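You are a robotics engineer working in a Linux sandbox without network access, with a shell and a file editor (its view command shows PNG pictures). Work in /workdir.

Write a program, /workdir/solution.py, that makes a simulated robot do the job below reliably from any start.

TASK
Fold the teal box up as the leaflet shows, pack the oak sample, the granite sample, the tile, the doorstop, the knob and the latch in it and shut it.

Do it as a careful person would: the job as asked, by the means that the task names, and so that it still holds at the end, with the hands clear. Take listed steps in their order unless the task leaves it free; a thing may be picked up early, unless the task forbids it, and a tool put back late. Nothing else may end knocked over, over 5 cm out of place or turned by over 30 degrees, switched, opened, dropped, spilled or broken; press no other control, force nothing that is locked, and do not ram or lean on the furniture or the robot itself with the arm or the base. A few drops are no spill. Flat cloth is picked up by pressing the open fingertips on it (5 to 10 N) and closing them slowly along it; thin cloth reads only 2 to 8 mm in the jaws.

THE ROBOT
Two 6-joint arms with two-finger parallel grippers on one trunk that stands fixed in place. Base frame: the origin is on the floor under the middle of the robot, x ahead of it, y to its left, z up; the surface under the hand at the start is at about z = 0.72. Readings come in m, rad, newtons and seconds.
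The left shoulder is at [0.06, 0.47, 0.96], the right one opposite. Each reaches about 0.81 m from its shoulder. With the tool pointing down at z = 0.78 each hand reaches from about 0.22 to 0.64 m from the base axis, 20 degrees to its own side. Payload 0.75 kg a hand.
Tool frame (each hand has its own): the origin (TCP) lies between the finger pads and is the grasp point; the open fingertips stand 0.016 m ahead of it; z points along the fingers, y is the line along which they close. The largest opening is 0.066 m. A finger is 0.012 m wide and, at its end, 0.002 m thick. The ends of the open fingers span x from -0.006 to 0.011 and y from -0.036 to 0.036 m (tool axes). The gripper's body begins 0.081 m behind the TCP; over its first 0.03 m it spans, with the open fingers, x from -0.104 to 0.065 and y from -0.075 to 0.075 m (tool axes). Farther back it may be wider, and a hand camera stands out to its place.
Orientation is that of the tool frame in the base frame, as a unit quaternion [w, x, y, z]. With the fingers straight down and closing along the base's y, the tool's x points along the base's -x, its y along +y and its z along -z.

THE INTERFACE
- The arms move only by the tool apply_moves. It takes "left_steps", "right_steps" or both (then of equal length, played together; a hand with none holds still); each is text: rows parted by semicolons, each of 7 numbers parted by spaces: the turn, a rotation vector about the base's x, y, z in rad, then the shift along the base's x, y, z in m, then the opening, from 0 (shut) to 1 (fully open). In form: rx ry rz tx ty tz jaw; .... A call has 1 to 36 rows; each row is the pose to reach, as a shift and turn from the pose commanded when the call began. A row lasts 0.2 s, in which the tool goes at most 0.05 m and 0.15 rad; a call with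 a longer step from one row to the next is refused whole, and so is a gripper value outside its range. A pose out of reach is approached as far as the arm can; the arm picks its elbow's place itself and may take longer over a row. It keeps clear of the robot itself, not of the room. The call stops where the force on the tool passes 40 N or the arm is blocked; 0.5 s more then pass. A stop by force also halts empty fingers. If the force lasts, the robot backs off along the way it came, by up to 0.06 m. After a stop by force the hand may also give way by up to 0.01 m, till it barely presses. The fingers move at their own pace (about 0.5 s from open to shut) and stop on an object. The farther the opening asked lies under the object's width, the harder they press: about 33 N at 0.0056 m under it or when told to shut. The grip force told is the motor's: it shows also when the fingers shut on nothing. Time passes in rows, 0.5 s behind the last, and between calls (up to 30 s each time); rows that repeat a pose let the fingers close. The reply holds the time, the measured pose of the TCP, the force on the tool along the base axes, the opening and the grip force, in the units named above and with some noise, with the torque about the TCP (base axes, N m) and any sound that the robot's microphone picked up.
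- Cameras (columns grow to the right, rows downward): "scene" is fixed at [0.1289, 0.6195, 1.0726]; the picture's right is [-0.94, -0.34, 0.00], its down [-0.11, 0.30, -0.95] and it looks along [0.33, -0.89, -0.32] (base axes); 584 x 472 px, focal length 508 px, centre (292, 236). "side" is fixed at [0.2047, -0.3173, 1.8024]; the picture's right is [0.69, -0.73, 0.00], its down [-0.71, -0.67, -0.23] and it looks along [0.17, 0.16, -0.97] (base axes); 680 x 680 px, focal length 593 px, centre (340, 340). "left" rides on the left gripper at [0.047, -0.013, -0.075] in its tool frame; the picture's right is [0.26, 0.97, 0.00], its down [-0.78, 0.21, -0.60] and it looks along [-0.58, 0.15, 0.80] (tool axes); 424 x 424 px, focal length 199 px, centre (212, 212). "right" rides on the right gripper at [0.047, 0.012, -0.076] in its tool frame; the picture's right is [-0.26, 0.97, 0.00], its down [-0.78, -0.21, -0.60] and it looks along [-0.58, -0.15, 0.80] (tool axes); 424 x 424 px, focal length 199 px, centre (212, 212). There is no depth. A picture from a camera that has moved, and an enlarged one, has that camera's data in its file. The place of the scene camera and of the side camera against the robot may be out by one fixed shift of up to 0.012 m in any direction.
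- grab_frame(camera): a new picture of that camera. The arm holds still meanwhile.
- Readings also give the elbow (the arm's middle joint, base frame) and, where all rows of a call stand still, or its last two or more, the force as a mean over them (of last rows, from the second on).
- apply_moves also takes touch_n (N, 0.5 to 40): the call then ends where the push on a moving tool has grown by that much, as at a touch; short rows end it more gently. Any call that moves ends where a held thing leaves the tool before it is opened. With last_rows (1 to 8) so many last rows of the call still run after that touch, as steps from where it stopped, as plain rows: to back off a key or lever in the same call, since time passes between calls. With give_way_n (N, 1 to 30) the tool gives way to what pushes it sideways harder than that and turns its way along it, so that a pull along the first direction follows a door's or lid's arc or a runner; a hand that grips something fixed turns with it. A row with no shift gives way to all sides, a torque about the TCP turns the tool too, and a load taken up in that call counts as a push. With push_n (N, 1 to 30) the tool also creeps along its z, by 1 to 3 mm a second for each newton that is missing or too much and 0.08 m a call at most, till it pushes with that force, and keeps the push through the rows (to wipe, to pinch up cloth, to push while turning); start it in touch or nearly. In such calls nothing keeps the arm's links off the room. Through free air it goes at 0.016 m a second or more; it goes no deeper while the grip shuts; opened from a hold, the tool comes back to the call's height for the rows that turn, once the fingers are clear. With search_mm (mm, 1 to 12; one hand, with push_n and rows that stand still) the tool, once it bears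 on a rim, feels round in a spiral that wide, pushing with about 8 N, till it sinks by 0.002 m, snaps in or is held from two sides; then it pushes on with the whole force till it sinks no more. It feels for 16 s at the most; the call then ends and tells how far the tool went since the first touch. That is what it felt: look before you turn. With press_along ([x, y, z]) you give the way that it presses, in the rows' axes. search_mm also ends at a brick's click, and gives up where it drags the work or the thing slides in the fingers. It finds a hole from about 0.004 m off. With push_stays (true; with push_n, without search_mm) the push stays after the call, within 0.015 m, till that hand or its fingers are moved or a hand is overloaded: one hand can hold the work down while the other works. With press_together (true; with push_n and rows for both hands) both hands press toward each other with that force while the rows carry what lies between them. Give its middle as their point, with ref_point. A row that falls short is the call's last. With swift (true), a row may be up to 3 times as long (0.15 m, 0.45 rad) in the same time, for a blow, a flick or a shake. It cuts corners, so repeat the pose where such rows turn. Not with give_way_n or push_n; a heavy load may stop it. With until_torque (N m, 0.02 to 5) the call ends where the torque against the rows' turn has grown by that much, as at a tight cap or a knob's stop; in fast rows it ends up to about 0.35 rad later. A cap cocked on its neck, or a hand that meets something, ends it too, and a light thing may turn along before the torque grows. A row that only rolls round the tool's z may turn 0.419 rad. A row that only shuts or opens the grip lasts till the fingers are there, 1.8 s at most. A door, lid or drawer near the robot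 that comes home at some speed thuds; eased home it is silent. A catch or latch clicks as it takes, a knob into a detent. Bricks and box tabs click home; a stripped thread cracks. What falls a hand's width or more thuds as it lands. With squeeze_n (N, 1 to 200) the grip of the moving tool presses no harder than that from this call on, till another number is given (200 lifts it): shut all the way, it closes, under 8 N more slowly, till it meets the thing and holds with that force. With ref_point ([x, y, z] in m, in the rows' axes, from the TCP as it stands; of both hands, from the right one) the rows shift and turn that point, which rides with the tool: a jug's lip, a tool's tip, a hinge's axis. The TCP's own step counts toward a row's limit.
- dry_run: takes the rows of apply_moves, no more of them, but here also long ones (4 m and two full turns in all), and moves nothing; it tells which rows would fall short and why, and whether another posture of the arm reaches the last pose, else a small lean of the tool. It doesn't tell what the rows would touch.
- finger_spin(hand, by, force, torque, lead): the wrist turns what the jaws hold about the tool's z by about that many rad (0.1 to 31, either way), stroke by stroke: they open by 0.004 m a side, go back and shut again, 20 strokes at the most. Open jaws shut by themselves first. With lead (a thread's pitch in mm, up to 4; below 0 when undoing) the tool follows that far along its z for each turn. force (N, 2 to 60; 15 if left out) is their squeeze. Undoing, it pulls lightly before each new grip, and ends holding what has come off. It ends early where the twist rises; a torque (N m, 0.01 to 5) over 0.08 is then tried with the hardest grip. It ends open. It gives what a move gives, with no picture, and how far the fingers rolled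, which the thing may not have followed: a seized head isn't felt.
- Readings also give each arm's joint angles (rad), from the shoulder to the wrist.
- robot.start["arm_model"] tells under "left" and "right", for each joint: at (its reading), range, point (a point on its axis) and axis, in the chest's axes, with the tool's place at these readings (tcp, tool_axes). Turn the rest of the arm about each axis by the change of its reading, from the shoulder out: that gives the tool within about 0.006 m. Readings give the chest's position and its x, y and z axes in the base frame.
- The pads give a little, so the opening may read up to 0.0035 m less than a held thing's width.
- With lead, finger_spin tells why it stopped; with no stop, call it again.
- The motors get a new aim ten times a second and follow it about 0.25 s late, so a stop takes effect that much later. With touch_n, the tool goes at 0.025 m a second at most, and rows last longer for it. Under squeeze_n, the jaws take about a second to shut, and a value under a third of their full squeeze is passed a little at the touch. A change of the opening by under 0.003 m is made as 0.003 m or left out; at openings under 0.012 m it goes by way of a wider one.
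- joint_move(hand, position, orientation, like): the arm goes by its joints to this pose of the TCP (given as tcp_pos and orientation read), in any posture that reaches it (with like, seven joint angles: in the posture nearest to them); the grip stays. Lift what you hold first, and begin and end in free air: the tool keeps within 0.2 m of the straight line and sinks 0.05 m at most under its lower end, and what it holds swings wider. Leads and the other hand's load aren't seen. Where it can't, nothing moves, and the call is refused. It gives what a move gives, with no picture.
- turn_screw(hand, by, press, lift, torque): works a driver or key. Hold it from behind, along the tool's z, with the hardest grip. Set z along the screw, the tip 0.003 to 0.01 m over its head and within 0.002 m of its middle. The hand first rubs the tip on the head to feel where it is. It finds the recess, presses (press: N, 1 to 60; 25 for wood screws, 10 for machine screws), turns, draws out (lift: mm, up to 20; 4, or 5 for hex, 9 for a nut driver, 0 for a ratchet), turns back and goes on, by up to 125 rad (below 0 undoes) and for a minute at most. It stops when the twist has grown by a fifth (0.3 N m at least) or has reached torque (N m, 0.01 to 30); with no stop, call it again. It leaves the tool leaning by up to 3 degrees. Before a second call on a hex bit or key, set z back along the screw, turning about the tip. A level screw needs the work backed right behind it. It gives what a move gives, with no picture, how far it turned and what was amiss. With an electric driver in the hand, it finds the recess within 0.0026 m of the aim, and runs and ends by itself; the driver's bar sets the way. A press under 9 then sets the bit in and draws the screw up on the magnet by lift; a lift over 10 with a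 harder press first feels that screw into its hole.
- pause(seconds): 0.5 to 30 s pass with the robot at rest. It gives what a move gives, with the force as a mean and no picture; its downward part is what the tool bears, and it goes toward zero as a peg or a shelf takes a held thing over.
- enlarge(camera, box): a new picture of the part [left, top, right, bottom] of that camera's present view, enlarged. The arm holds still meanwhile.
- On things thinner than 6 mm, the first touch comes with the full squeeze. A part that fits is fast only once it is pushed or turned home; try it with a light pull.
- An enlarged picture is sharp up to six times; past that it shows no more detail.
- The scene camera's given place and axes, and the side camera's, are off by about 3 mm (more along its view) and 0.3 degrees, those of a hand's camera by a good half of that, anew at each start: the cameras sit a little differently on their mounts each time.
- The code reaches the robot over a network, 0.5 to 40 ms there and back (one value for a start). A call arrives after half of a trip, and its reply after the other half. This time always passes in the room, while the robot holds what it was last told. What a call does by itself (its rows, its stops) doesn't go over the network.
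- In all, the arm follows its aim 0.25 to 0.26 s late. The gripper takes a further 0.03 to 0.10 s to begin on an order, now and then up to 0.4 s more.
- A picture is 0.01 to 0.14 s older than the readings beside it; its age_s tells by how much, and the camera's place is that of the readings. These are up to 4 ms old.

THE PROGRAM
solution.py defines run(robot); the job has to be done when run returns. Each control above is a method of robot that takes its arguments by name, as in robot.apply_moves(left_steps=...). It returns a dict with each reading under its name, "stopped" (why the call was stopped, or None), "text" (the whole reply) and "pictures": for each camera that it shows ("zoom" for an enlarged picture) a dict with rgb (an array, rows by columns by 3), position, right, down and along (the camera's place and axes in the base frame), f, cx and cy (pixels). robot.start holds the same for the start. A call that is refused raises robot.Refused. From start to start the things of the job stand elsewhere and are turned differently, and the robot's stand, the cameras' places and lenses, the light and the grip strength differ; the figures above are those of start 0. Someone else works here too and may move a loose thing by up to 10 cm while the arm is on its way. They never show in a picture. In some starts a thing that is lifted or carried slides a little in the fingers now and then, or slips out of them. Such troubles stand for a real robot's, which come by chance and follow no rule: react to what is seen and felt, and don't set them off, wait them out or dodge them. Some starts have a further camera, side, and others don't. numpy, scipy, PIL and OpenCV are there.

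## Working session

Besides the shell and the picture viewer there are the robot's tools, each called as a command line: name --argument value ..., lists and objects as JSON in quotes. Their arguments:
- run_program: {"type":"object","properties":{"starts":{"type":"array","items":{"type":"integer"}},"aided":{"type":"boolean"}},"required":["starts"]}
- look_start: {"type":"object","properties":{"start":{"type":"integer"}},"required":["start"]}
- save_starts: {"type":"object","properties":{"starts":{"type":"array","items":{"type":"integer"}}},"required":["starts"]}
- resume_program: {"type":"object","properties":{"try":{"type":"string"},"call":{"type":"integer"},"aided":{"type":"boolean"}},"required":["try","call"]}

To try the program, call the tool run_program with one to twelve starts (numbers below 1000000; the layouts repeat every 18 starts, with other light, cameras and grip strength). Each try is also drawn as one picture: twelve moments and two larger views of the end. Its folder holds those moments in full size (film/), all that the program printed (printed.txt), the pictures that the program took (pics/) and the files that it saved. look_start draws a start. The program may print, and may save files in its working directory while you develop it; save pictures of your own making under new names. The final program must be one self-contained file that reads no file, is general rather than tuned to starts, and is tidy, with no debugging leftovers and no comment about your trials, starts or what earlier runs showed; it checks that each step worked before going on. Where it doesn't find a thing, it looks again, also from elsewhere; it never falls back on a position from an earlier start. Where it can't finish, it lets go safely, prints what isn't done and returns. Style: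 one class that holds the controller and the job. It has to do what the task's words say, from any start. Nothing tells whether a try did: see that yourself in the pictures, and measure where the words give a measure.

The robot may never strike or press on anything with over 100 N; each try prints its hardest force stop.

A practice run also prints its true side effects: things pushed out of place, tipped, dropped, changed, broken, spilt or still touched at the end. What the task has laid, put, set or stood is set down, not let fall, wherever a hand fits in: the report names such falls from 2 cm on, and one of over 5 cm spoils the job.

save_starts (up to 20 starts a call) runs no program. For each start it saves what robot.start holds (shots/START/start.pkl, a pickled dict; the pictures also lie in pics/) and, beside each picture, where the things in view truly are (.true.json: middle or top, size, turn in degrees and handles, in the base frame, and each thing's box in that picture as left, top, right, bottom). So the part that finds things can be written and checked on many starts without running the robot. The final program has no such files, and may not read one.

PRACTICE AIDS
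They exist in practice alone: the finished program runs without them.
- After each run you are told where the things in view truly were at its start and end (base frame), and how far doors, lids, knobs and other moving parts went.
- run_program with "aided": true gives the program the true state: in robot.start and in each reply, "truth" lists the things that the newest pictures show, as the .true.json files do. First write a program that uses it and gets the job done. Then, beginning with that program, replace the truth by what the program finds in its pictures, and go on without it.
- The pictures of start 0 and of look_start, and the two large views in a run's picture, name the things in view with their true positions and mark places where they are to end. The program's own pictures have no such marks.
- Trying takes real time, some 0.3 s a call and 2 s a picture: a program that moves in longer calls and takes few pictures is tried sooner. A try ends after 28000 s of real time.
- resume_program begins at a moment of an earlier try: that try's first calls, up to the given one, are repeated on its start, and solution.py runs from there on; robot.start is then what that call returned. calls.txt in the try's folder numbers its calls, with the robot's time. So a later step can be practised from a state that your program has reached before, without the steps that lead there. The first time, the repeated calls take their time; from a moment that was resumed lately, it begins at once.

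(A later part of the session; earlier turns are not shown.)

```bash
cd /workdir/dev; cat c.py
```

```text
class Slip(Exception):
    """A step went otherwise than it should; it can be tried again."""


class OutOfReach(Slip):
    """A hand did not get to where it should."""


class Stuck(Exception):
    """The job cannot go on."""


class BoxPacker:
    """Folds the mailer box, packs it and shuts it, going by what the cameras on the hands see."""

    # ------------------------------------------------------------ driving the arms
    def __init__(self, robot):
        self.robot = robot
        self.arms = {hand: SimpleNamespace(errors=np.zeros(12), offset=np.zeros(6), way=np.zeros(6), trim=np.zeros((2, 6)),
                                           push=np.zeros(3), roll=ROLLS[0], jaw=OPEN) for hand in HANDS}
        self.place = vec(0, 0, 0)
        self.bends = dict.fromkeys(PANELS, 0.0)
        self.leaflet = on_table((NEAREST_LEAFLET, 0, 0)) @ np.diag((1, 9, 1, 1))
        self.table = None
        self.things = {}
        self.packed = {}
        self.tries = collections.Counter()
        self.attempt = 0
        self.clicks = 0
        self.doubts = []
        self.handling = False
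        self.read(robot.start)
        for hand in HANDS:
            self.lose_track(hand)

    @property
    def box(self):
        return on_table(self.place)

    @property
    def locked(self):
        return self.clicks >= 2 and self.bends['front'] > 75

    def height(self, **bends):
        return max(rim_points({**self.bends, **bends})[:, 2].max(), 25)

    def read(self, reply):
        self.clicks += sum(line.count('click') for line in reply.get('text', '').splitlines() if line.startswith('heard'))
        for hand, arm in self.arms.items():
            if hand + '_tcp_pos' in reply:
                arm.q = np.delete(reply[hand + '_joint angles'], 2) * JOINT_SIGN[hand]
                arm.width, arm.force = reply[hand + '_width'] * 1000, reply[hand + '_force']
        return reply

    def hand(self, hand):
        """Where a hand is, in the base frame."""
        return forward(hand, self.arms[hand].q + self.arms[hand].offset)

    def aim(self, hand):
        return forward(hand, self.arms[hand].want + self.arms[hand].offset)

    def lose_track(self, hand):
        """After a stop, an arm's command is only known to lie near its reading."""
        arm = self.arms[hand]
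        arm.command, arm.want = forward(hand, arm.q) @ inverse(TIPS), arm.q
        arm.push, arm.lost = np.zeros(3), True

    def reset(self, hand, q):
        """Go by the joints to a posture, so that the command is known again."""
        arm, tcp = self.arms[hand], forward(hand, q) @ inverse(TIPS)
        before = arm.q
        reply = self.read(self.robot.joint_move(
            hand=hand, position=list(tcp[:3, 3] / 1000), like=list(np.insert(q * JOINT_SIGN[hand], 2, 0)),
            orientation=list(np.roll(Rotation.from_matrix(tcp[:3, :3]).as_quat(), 1))))
        self.lose_track(hand)
        if reply['stopped']:
            raise Slip(reply['stopped'])
        arm.command, arm.way, arm.lost = tcp, np.sign(arm.q - before), False

    def lead(self, hand, q):
        """How far the command has to lead the joints, against their friction and the wanted push."""
        arm, frames, rates = self.arms[hand], chain(hand, q), joint_rates(hand, q)
        points, tips, along = frames[:6, :3, 3], frames[6, :3, 3], frames[6, :3, 2]
        weight = 1.2 * points[2] + 0.9 * (tips - 215 * along) + 1.1 * (tips - 125 * along) - 3.2 * points[1]
        load = -np.cross(rates[1, 3:], weight)[2] / 1040
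        rising = vec(2.2, -4.5 * load, 1, 3.5, 3, 3) / 1000 + arm.trim[0]
        falling = vec(-2.2, -29.5 * load, -13, -2.5, -5, -4) / 1000 + arm.trim[1]
        return (rising * (1 + arm.way) + falling * (1 - arm.way)) / 2 + rates[:, :3] @ arm.push / JOINT_STIFFNESS

    def command(self, hand, q):
        arm = self.arms[hand]
        arm.way = np.clip(arm.way + (q - arm.want) / 0.0007, -1, 1)
        arm.want = q
        return forward(hand, q + self.lead(hand, q)) @ inverse(TIPS)

    def send(self, hand, commands, **options):
        """Play commanded frames of the TCP; tells whether one of them was out of reach."""
        arm, rows, short = self.arms[hand], [], False
        last = arm.command
        for command in commands:
            distance, angle = gap(last, command)
            count = int(max(distance / 48, angle / 8.2)) + 1
            rows += [blend(last, command, (i + 1) / count) for i in range(count)]
            last = command
        for i in range(0, len(rows), 36):
            text = '; '.join(' '.join('%.5f' % value for value in (
                *turn_between(arm.command, row), *(row - arm.command)[:3, 3] / 1000, arm.jaw / OPEN))
                for row in rows[i:i + 36])
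            reply = self.read(self.robot.apply_moves(**{hand + '_steps': text}, **options))
            arm.command = rows[i:i + 36][-1]
            short |= 'out of reach' in reply['text']
            if reply['stopped']:
                for either in HANDS:
                    self.lose_track(either)
                raise Slip(reply['stopped'])
        arm.lost |= short
        return short

    def move(self, hand, path, step=30.0, twist=6.0, push=None, settle=False, frame=None):
        """Take a hand through frames given in the box's frame; `push` is the force to end with."""
        arm = self.arms[hand]
        last, goals = self.aim(hand), []
        for goal in (self.box if frame is None else frame) @ np.reshape(path, (-1, 4, 4)) @ arm.roll:
            distance, angle = gap(last, goal)
            count = int(max(distance / step, angle / twist)) + 1
            goals += [blend(last, goal, (i + 1) / count) for i in range(count)]
            last = goal
        pushes = [arm.push] * len(goals)
        if push is not None:
            push = self.box[:3, :3] @ (vec(0, 0, -push) if np.isscalar(push) else vec(*push))
            goals += goals[-1:] * (3 - len(goals))
            pushes = np.linspace(arm.push, push, len(goals) + 1)[1:]
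        commands = []
        for goal, arm.push in zip(goals, pushes):
            q = follow(hand, goal, arm.want + arm.offset) - arm.offset
            for between in np.linspace(arm.want, q, int(np.abs(q - arm.want).max() / 0.18) + 2)[1:]:
                commands.append(self.command(hand, between))
        if self.send(hand, commands) and gap(self.hand(hand), self.aim(hand))[0] > 10:
            self.lose_track(hand)
            raise OutOfReach('a pose was out of reach')
        if settle:
            self.settle(hand)

    def settle(self, hand):
        """Work off what is left between a free hand and its aim."""
        arm = self.arms[hand]
        for tries in range(3):
            distance, angle = gap(self.hand(hand), self.aim(hand))
            if distance < 1.2 and angle < 0.8 or tries == 2 and distance < 3:
                return
            if distance > 18 or distance > 7 and arm.force @ (self.hand(hand) - self.aim(hand))[:3, 3] > 14 * distance:
                raise Slip('the %s hand met something on its way' % hand)
            error = arm.want - arm.q
            large = np.abs(error) > vec(1, 0.8, 1, 2.5, 2, 4) / 1000
            gain = np.where(error * arm.way > 0, 0.9, 0.5)
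            arm.trim[(arm.way < 0) * 1, np.arange(6)] += np.clip(error, -0.008, 0.008) * large * gain
            arm.trim = np.clip(arm.trim, -0.012, 0.012)
            arm.way = np.where(large, np.sign(error), arm.way)
            self.send(hand, [self.command(hand, arm.want)])

    def press(self, hand, frame, newtons):
        """Press a hand down at a frame, till about this force is felt."""
        push = newtons / 4
        for _ in range(3):
            self.move(hand, frame, push=push)
            missing = newtons - self.arms[hand].force[2]
            if missing < 3:
                return
            push = min(push + 0.8 * missing, 30)

    def jaws(self, hand, width, squeeze=200):
        arm = self.arms[hand]
        arm.jaw = min(width, OPEN)
        self.send(hand, [arm.command], squeeze_n=squeeze)
        return arm.width

    def grip(self, hand, least, most, squeeze=200):
        """Shut the jaws on something that should be this thick."""
        if not least < self.jaws(hand, 0, squeeze) < most:
            raise Slip('the %s hand holds %.1f mm' % (hand, self.arms[hand].width))

    def wait(self, seconds):
        self.read(self.robot.pause(seconds=seconds))

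    def glide(self, hand, postures):
        if len(postures):
            self.send(hand, [self.command(hand, q - self.arms[hand].offset) for q in postures])

    def rise(self, hand, height):
        arm = self.arms[hand]
        arm.push = np.zeros(3)
        self.glide(hand, lift(hand, arm.want + arm.offset, height)[1:])

    def travel(self, hand, goal):
        """By the joints to a posture in the air, in an arc that is high enough to pass the box and the leaflet."""
        arm = self.arms[hand]
        if arm.lost:
            self.lose_track(hand)
            with contextlib.suppress(self.robot.Refused):
                self.reset(hand, arm.q - vec(0, 0.03, 0, 0, 0, 0))
        start = arm.want + arm.offset
        shares = np.linspace(0, 1, int(np.abs(goal - start).max() / 0.13) + 2)
        for arc in (0, 0.08, 0.16, 0.28, 0.4):
            path = start + np.outer(shares, goal - start)
            path[:, 1] -= arc * np.minimum(2 * np.sin(np.pi * shares), 1)
            points = apply(np.array([forward(hand, q) for q in path]), np.r_[HAND_HULL, [(0, 0, 10)]])
            margins = np.minimum(points[..., 2] - TABLE - self.height(), self.clearance(points)).min(1)
            if np.all(margins > np.minimum(np.interp(shares, (0, 1), margins[[0, -1]]) - 4, 25)):
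                break
        self.glide(hand, path[1:])
        if arm.lost or np.abs(arm.q - arm.want).max() > 0.4:
            self.reset(hand, arm.want)

    def choose_posture(self, hand, path, rolls):
        """The roll of the hand and the posture to begin a path in: roomy all along, and near the present one."""
        paths = np.array([path @ roll for roll in rolls])
        rooms, firsts = self.rooms(hand, paths), backward(hand, paths[:, 0])
        if rooms.max() < -8:
            raise Slip('there is no room for the %s hand' % hand)
        scores = np.minimum(rooms, 18) - np.abs(firsts - self.arms[hand].q).sum(-1)
        wrist, roll = np.unravel_index(scores.argmax(), scores.shape)
        return rolls[roll], firsts[wrist, roll]

    def approach(self, hand, path, width, frame=None, rolls=ROLLS):
        """Bring a hand from above to the first frame of a path."""
        arm, height = self.arms[hand], self.height() + 45
        roll, posture = self.choose_posture(hand, (self.box if frame is None else frame) @ np.array(path), rolls)
        self.rise(hand, height)
        arm.roll, arm.jaw = roll, min(width, OPEN)
        descent = lift(hand, posture, height)[::-1]
        self.travel(hand, descent[0])
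        self.glide(hand, descent[1:])

    def park(self, hand):
        spot = shift(300, 420 if hand == 'left' else -420, 1020)
        if gap(self.hand(hand), spot)[0] > 20:
            self.approach(hand, [spot @ DOWN], OPEN, BASE)

    def let_go(self):
        """Loosen both hands from whatever they touch and draw them back."""
        for hand, arm in self.arms.items():
            for _ in range(3):
                try:
                    if self.hand(hand)[2, 3] < TABLE + 260:
                        if arm.jaw < arm.width - 2:
                            self.jaws(hand, arm.width + 16)
                        away = shift(z=10) @ self.aim(hand) @ shift(z=-45)
                        if self.room(hand, away[None], ROLLS[:1]) > -5:
                            self.move(hand, away @ arm.roll, push=0, frame=BASE)
                        self.rise(hand, self.height() + 60)
                    break
                except Slip:
                    continue

    # ------------------------------------------------------------ finding room
    def clearance(self, points):
        """Distance of points from the leaflet, which leans back from its foot."""
        ahead, aside, height = np.moveaxis(apply(inverse(self.leaflet), points), -1, 0)
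        return np.maximum(0.8 * (0.73 * height - ahead), np.maximum(np.abs(aside) - 215, height - 270))

    def rooms(self, hand, paths):
        """Least margin of paths (..., n, 4, 4) to the joints' limits, the robot's plate, the leaflet and the table.

        The first axis tells which way the wrist is bent. A nearly straight wrist rolls fast and feels false forces."""
        q = np.unwrap(backward(hand, paths), axis=-2) - self.arms[hand].offset
        joints = np.minimum(q - JOINT_LOW, JOINT_HIGH - q) * vec(100, 250, 80, 150, 100, 150)
        joints[..., 3::2] *= np.minimum(np.abs(q[..., 4:5]), 0.7)
        joints[..., 4] = np.minimum(joints[..., 4], 55 * np.abs(q[..., 4]) + 1)
        swing = np.abs(np.diff(q[..., 3], prepend=q[..., :1, 3])).max(-1)
        points = apply(paths, HAND_HULL)
        around = np.minimum(self.clearance(points), points[..., 2] - TABLE + 5).min((-1, -2))
        rooms = np.minimum(np.minimum(joints.min((-1, -2)), 25 * (2 - swing)), around)
        near = (rooms > -15) & (points[..., 0].min((-1, -2)) < PLATE_FRONT + 45)
        x, _, z = np.moveaxis(apply(forward(hand, q[near]), OPEN_HULL), -1, 0)  # the robot goes by its own readings
        rooms[near] = np.minimum(rooms[near], np.maximum(x - PLATE_FRONT, z - PLATE_TOP).min((-1, -2)) + 4)
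        return rooms

    def room(self, hand, paths, rolls=ROLLS):
        return np.max([self.rooms(hand, paths @ roll) for roll in rolls], (0, 1))

    def in_tray(self, place):
        return np.abs(apply(inverse(self.box), vec(*place[:2], TABLE))[:2]).max() < 96

    def gaps_to(self, places, points):
        """How far the low parts of the box, at these places, stay from points of the table (last axis)."""
        rim = rim_points(self.bends)
        local = apply(inverse(on_table(places)), np.insert(points, 2, TABLE, 1))[..., :2]
        apart = cKDTree(rim[rim[:, 2] < 35, :2]).query(local, distance_upper_bound=120)[0]
        return np.where(np.abs(local).max(-1) < 100, 0, apart)

    def box_room(self, places, support=(), berth=0.0):
        """Least margin of the box at these places to what is around it, beyond a berth for the things.

        The floor and the panels named need the table under them."""
        frames = on_table(places)
        points = apply(frames, rim_points(self.bends))
        room = np.minimum(self.clearance(points), np.where(points[..., 2] > TABLE + 30, points[..., 0] - PLATE_FRONT, 99)).min(-1)
        for name, place in self.things.items():
            if not self.in_tray(place):
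                room = np.minimum(room, self.gaps_to(places, place[None, :2])[:, 0] - KINDS[name].radius - berth)
        corners = np.concatenate([PANELS[name].outline for name in ('floor', *support)])
        return np.minimum(room, within(self.table, apply(frames, np.insert(corners, 2, 0, 1))).min(-1) + 15)

    def room_for(self, places, needs, support=(), berth=0.0):
        """Least margin at each place of the box, for these (hand, path) needs."""
        room = self.box_room(places, support, berth)
        for hand, path in needs:
            good = room > -15
            room[good] = np.minimum(room[good], self.room(hand, on_table(places[good])[:, None] @ np.array(path)))
        return room

    def handles(self):
        """Grips on the side walls to slide the box by: the wall, the hand's angle, and the place along the wall.

        The hand leans outward, so that it leaves a wall at the outer end of its play, clear of the lid's wings."""
        raised = self.bends['back'] + self.bends['lid']
        sides = sorted((side for side in SIDES if self.bends[side] > RAISED), key=lambda side: self.bends[side] < 60)
        keys = [(side, np.clip(self.bends[side], 65, 82), ahead * PANELS[side].hinge[1, 1])
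                for side in sides for ahead in (0, -45, 45) if raised < 78 + ahead / 2]
        return {key: facing(PANELS[key[0]].hinge, key[1], HANDLE, key[2]) for key in keys}

    @contextlib.contextmanager
    def holding_side(self, key, onward):
        """The right hand has a side wall by one of its handles meanwhile."""
        side, angle, along = key
        handle = self.handles()[key]
        self.watch()
        self.take_flap(side, angle, 49, HANDLE, onward, along)
        yield
        self.jaws('right', 22)
        self.move('right', handle @ shift(z=-50))
        self.survey({side: max(self.bends[side], 32)})

    def routes(self, place):
        """Ways for the box to a place: straight, or with one part of the change made first or last."""
        for first in ((0.5, 0.5, 0.5), (1, 0, 0), (0, 1, 0), (1, 1, 0), (0, 0, 1), (1, 0, 1), (0, 1, 1)):
            corners = (self.place, self.place + (place - self.place) * first, place)
            yield np.concatenate([np.linspace(a, b, int(np.abs((b - a) * (1, 1, 3)).max() / 20) + 2)
                                  for a, b in zip(corners, corners[1:])])

    def plan_slide(self, needs, support, handles, berth=0.0):
        """The route and the handle that give these needs the most room; no route if the box stands well enough."""
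        plan = SimpleNamespace(route=None, room=self.room_for(self.place[None], needs, support, berth)[0])
        if plan.room > 8.5 or not handles:
            return plan
        places = grid_of(range(270, 561, 10), range(-680, 61, 20), range(-56, 57, 8))
        rooms = np.concatenate([self.room_for(part, needs, support, berth) for part in np.array_split(places, 8)])
        scores = np.minimum(rooms, 28) - np.linalg.norm((places - self.place) * (1, 1, 3), axis=1) / 80
        best = plan.room + (5 if plan.room > 0 else 3)
        for i in np.argsort(-scores)[:60]:
            for route in self.routes(places[i]):
                if scores[i] <= best:
                    return plan
                passing = self.box_room(route, (), berth)
                score = scores[i] + 3 * min(passing.min() - min(passing[0], 6) + 1, 0)
                for key, handle in handles.items() if score > best else ():
                    path = on_table(route) @ handle
                    path = np.r_[path[:1] @ shift(z=-50), path, path[-1:] @ shift(z=-50)]
                    room = self.room('right', path)
                    carried = min(score, 3 * room)
                    if carried > best and room > -4:
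                        best, plan = carried, SimpleNamespace(route=route, room=rooms[i] + carried - scores[i], key=key,
                                                              handle=handle, path=inverse(self.box) @ path[1:-1])
        return plan

    def slide(self, plan):
        """Slide the box along a route, by the handle that the right hand holds."""
        route = plan.route + np.linspace(self.place - plan.route[0], 0, len(plan.route))
        frames = on_table(route) @ plan.handle
        step, twist = (10, 3) if self.packed else (21, 7)
        try:
            self.move('right', shift(z=1) @ frames, step=step, twist=twist, frame=BASE)
            self.place = route[-1]
        except OutOfReach:
            self.place = route[max(np.argmin([gap(frame, self.hand('right'))[0] for frame in frames]) - 1, 0)]
        self.move('right', plan.handle)

    def make_room(self, needs, support=(), clearing=True, berth=0.0):
        """Slide the box to where the hands can do what comes next; things that lie in its way are set aside."""
        for _ in range(2):
            plan = self.plan_slide(needs, support, self.handles(), berth)
            if plan.room < 6 and self.things and clearing:
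                free = self.plan_slide(needs, support, self.handles(), berth=-np.inf)
                if free.route is not None and free.room > plan.room + 4:
                    self.clear_way(free.route)
                    plan = self.plan_slide(needs, support, self.handles())
            if plan.route is None:
                return
            with self.holding_side(plan.key, plan.path):
                self.slide(plan)
            if self.room_for(self.place[None], needs, support)[0] > 1:
                return
```

```bash
cd /workdir/dev; cat s.py; grep -n "ROLLING" -A8 g.py | head -30; grep -n "def rim_points" -A22 g.py; grep -n "def hand_gap" -A22 g.py
```

```text
    # ------------------------------------------------------------ shutting
    def bend_flap(self, path, back):
        """Bend a flap of the lid far over, hold it there, and let it come back along a second path."""
        self.make_room([('right', path())])
        frames = self.take_hold(path, 34)
        self.grip('right', 1.5, 9)
        self.move('right', frames[2:], twist=7)
        self.wait(25)
        self.move('right', back, twist=7)
        self.jaws('right', 26)
        self.move('right', back[-1] @ shift(z=-45))

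    @staticmethod
    def wing_grip(wing, back, angle, lid=-2.0):
        """The hand comes along a wing's hinge from the lid's end; toward the end it turns, to keep off the lid."""
        hinge = crease(wing, {'back': back, 'lid': lid})
        way = -np.sign(PANELS[wing].hinge[1, 1])
        return facing(hinge, angle, 33, way * 57) @ turn('y', -way * (87 - angle / 11))

    def wing_path(self, wing):
        rest = self.bends[wing]
        first = self.wing_grip(wing, self.bends['back'], rest, self.bends['lid'])
        first[:3, :3] = self.wing_grip(wing, 28, rest)[:3, :3]
        return [first @ shift(z=-50), first] + [self.wing_grip(wing, 35, angle) for angle in sweep(rest, 168)]

    def bend_wing(self, wing):
        back = [self.wing_grip(wing, 35, angle) for angle in sweep(150, 95)] + [self.wing_grip(wing, 22, 95)]
        self.make_room([('right', path) for path in (*map(self.wing_path, WINGS), self.tuck_path())])
        self.bend_flap(lambda: self.wing_path(wing), back)

    def tuck_path(self):
        rest = max(self.bends['tuck'], 15)
        first, hinge = facing(crease('tuck', self.bends), rest, 20), crease('tuck', {'back': 24})
        return [first @ shift(z=-50), first] + [facing(hinge, angle, 20) for angle in sweep(rest, 126)]

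    def bend_tuck(self):
        self.bend_flap(self.tuck_path, [facing(crease('tuck', {'back': 24}), angle, 20) for angle in sweep(120, 75)])

    @staticmethod
    def on_lid(back, lid, out, angle, off, width=0.0):
        """The hand points from `angle`, with a fingertip `off` the lid's outer face and `out` from its hinge."""
        tip = crease('lid', {'back': back}) @ turn('y', -lid) @ shift(out, 0, -CARD / 2 - off)
        return facing(shift(0, tip[1, 3], tip[2, 3]) @ turn('z', -90), angle, 0, off=-width / 2)

    def fork_path(self, lid):
        return [self.on_lid(90, max(lid + more, least), out, max(lid + more, least) + lean, off, FORK)
                for more, least, out, lean, off in FORKING]

    def tuck_in(self, path):
        """One finger draws the tuck flap in behind the front wall, while the other presses the lid shut."""
        for part in (path[:1], path[1:-2], path[-2], path[-1]):
            self.move('right', part, step=10, twist=4)
            if (self.hand('right') - self.aim('right'))[2, 3] > 12:
                raise Slip('a flap of the lid has caught on a wall')
        self.move('right', path[-1], push=6)
        self.move('right', shift(y=5) @ path[-1], step=2)
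        self.wait(15)
        self.move('right', shift(z=80) @ path[-1], push=0)

    def spread_side(self, side):
        """Lean a side wall outward, to make way for a wing."""
        rooms = {key: self.room('right', self.box @ [handle @ shift(z=-50), handle])
                 for key, handle in self.handles().items() if key[0] == side}
        if rooms and max(rooms.values()) > 0:
            with self.holding_side(max(rooms, key=rooms.get), ()):
                self.wait(1)

    def swing_lid(self):
        """Push the back wall up and the lid over, so that its wings slide down inside the side walls, and shut it."""
        swing, fork = [self.on_lid(*key, 2) for key in SWINGING], self.fork_path(66)[1:]
        for side in SIDES if self.attempt else ():
            self.spread_side(side)
        self.make_room([('right', swing + fork)])
        self.look_for_things()
        if self.things:
            raise Slip('the lid would not clear the ' + ' and the '.join(self.things))
        self.watch()
        self.approach('right', swing + fork, 0)
        before = self.place_from('left')
        if np.linalg.norm((before - self.place)[:2]) > 14:
            raise Slip('the box is not where it was')
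        self.move('right', swing[1:-2], step=15, twist=5)
        self.bends.update(back=90, lid=50)
        pushed = np.linalg.norm((self.place_from('left') - before)[:2])
        if pushed + gap(self.hand('right'), self.aim('right'))[0] > 16:
            self.move('right', swing[-4:-7:-1], step=15, twist=5)
            self.bends.update(back=35, lid=15)
            raise Slip('a wing has caught on a side wall')
        self.move('right', swing[-2:], step=15, twist=5)
        self.arms['right'].jaw = FORK
        self.move('right', self.on_lid(90, 66, 182, 66, 1, FORK), step=10)
        self.tuck_in(fork)

    def press_lid(self):
        """Shut a lid that stands ajar."""
        self.approach('right', self.fork_path(min(self.bends['lid'], 70)), FORK)
        self.glance('right')
        self.tuck_in(self.fork_path(min(self.bends['lid'], 70))[1:])

    # ------------------------------------------------------------ the job
    def next_step(self):
        """What is to be done next, with what, and the bends that it should leave; none once the box is shut."""
        bends = self.bends
        if bends['back'] > 70 and bends['lid'] > 52:
            shut = bends['back'] + bends['lid'] > 177 and bends['tuck'] > 40
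            return None if shut else (self.press_lid, (), SHUT)
        flat = [ear for ear in EARS if bends[PANELS[ear].parent] < 70]
        if flat:
            ear = max(flat, key=lambda name: bends[name] + bends[PANELS[name].parent])
            side = PANELS[ear].parent
            if bends[side] > RAISED:
                return self.stand_side, (side,), {side: 82, ear: bends[ear]}
            if bends[ear] > TIPPED:
                return self.raise_side, (ear,), {side: 24, ear: bends[ear]}
            ear = self.handiest_ear(flat)
            return self.tip_ear, (ear,), {ear: 23}
        if bends['front'] < 75:
            return self.front_step()
        if not self.locked:
            return self.lock_front, (), LOCKED
        if bends['back'] + 0.8 * bends['lid'] < 7:
            return self.start_back, (), {'back': 15, 'lid': -2}
        if self.things:
            return self.pack, (), None
        for wing in WINGS:
            if bends[wing] < 85 - 2 * self.tries['bend wing', (wing,), len(KINDS)] and bends['tuck'] < 40:
                return self.bend_wing, (wing,), {wing: 85, 'back': 21, 'lid': -3, 'tuck': min(bends['tuck'], 74) - 5}
        if bends['tuck'] < 55:
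            return self.bend_tuck, (), {'tuck': 74, 'back': 21, 'lid': -3}
        return self.swing_lid, (), SHUT

    def front_step(self):
        bends = self.bends
        if bends['rim'] + bends['inner'] > 35 and bends['front'] > 20:
            return self.roll_in, (), LOCKED
        if bends['front'] > 33:
            return self.curl_rim, (), {'front': 43, 'rim': 52}
        if bends['front'] > RAISED:
            return self.raise_front, (), {'front': 47, 'rim': 0, 'front ear+': 88, 'front ear-': 88}
        for mark in '-+':
            ears = tuple(ear for ear in EARS if ear[-1] == mark and bends[ear] < 75)
            if ears:
                return self.turn_ears, ears, {'side' + mark: 82, **dict.fromkeys(ears, 89)}
        return self.start_front, (), {'front': 25, 'front ear-': 88, 'side-': 82}

    def perform(self, action, arguments, bends):
        """Do one step and look at what came of it."""
        try:
            action(*arguments)
            if bends or not self.things:
                self.survey(bends)
            return
        except (Slip, self.robot.Refused) as trouble:
            print('%s did not work: %s' % (action.__name__.replace('_', ' '), trouble))
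        for _ in range(3):
            with contextlib.suppress(Slip, self.robot.Refused):
                self.let_go()
                self.survey(bends)
                if self.handling or action == self.pack:
                    self.look_for_things()
                    self.handling = False
                return
        raise Stuck('the hands do not get to where they can see the box')

    def work(self):
        try:
            self.get_ready()
            while step := self.next_step():
                task = step[0].__name__.replace('_', ' '), step[1], len(self.packed)
                self.attempt = self.tries[task]
                self.tries[task] += 1
                if self.attempt >= MOST_TRIES:
                    raise Stuck('%s keeps failing' % task[0])
                self.perform(*step)
            print('The box is folded, packed and shut.')
        except (Stuck, Slip, self.robot.Refused) as trouble:
            left = [name for name in KINDS if name not in self.packed]
            print('Not done (%s): the box is %s; not packed: %s.' % (
                trouble, 'not shut' if self.locked else 'neither folded up nor shut', ', '.join(left) or 'nothing'))
            self.let_go()
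        for hand in HANDS:
            with contextlib.suppress(Slip, self.robot.Refused):
                self.park(hand)
223:ROLLING = ((190, 35, 55, 50, 0), (125, 33, 55, 50, 0), (105.5, 39.3, 55, 50, (0, -3, 0)), (105.5, 39.3, 35, 47, (0, -2, -2)),
224-           (105.5, 39.3, 15, 47, 4), (105, 28, 10, 44, 5), (105, 20, 4, 39, 5), (104, 15, -4, 29, 3), (103.5, 15, -3, 20, 0),
225-           (103, 17, 2, 10, 0))
226-# Swinging the lid over: the bends of the back wall and the lid, where the fingertip pushes, and from which angle.
227-SWINGING = ((8, 0, 215, 50), (8, 0, 165, 50), (25, 0, 165, 50), (50, 0, 165, 55), (70, 0, 165, 60), (90, 0, 165, 65),
228-            (90, 20, 165, 65), (90, 37, 165, 65), (90, 54, 165, 65), (90, 60, 165, 65), (90, 66, 165, 66))
229-# Tucking in: the lid's bend (beyond its rest, and at least), the fingertip's place on it, the lean, and the gap.
230-FORK = 45.0
231-FORKING = ((0, 0, 182, 35, 40), (1, 0, 182, 35, 1), (3, 0, 146, 35, 1), (0, 75, 144, 35, 1), (0, 81, 144, 35, 1),
260:def rim_points(bends, step=20.0):
261-    """Points all round every panel, in the box's frame."""
262-    return np.concatenate([apply(frame, along_outline(PANELS[name].outline, step, CARD / 2))
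263-                           for name, frame in folded(bends).items()])
264-
265-
266-# ---------------------------------------------------------------- the things to pack
267-def oblong(length, width, middle=0.0):
268-    return np.array([(middle + x * length / 2, y * width / 2) for x, y in ((-1, -1), (1, -1), (1, 1), (-1, 1))])
269-
270-
271-def disc(diameter):
272-    angles = np.radians(np.arange(0, 360, 20))
273-    return diameter / 2 * np.c_[np.cos(angles), np.sin(angles)]
274-
275-
276-def kind(outline, height, width, slots, hold=0.0, ends=(), domed=False, squeeze=25):
277-    """A thing's grips are its turn in the hand, its width there, and how far askew the jaws may come to it."""
278-    round_ = len(outline) > 4
279-    grips = [(0, width, np.arange(0, 360, 20))] if round_ \
280-        else [(about, width, vec(0, 14, 26, -14, -26)) for about in (0, 180)] + [(about, 60, vec(0)) for about in ends]
281-    return SimpleNamespace(outline=outline, height=height, slots=slots, hold=hold, round=round_, grips=grips,
282-                           domed=domed, squeeze=squeeze, radius=np.linalg.norm(outline, axis=1).max())
108:def hand_gap(frames, width, points):
109-    """For each hand frame, how far the nearest of these points stays from the hand."""
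110-    x, y, z = np.moveaxis(apply(inverse(frames), points), -1, 0)
111-    y, back = np.abs(y), -z
112-    finger = np.maximum.reduce([np.abs(x) - 7 - 0.31 * back, y - width / 2 - 2 - 0.36 * back,
113-                                width / 2 + 0.07 * back - y, z, back - 96])
114-    rail = np.maximum.reduce([np.abs(x) - 65, y - 75, 96 - back, back - 128])
115-    wrist = np.maximum.reduce([np.abs(x + 25) - 85, y - 35, 96 - back, back - 240])
116-    return np.minimum(finger, np.minimum(rail, wrist)).min(-1)
117-
118-
119-def chain(hand, q):
120-    """Frames of the six joints and, last, of the hand."""
121-    frame, frames = shift(*SHOULDER[hand]), []
122-    for axis, angle, link in zip(JOINT_AXES, np.moveaxis(np.degrees(q), -1, 0), LINKS):
123-        frame = frame @ turn(axis, angle)
124-        frames.append(frame)
125-        frame = frame @ shift(*link)
126-    return np.array(frames + [frame @ TIPS])
127-
128-
129-def forward(hand, q):
130-    return chain(hand, q)[-1]
```

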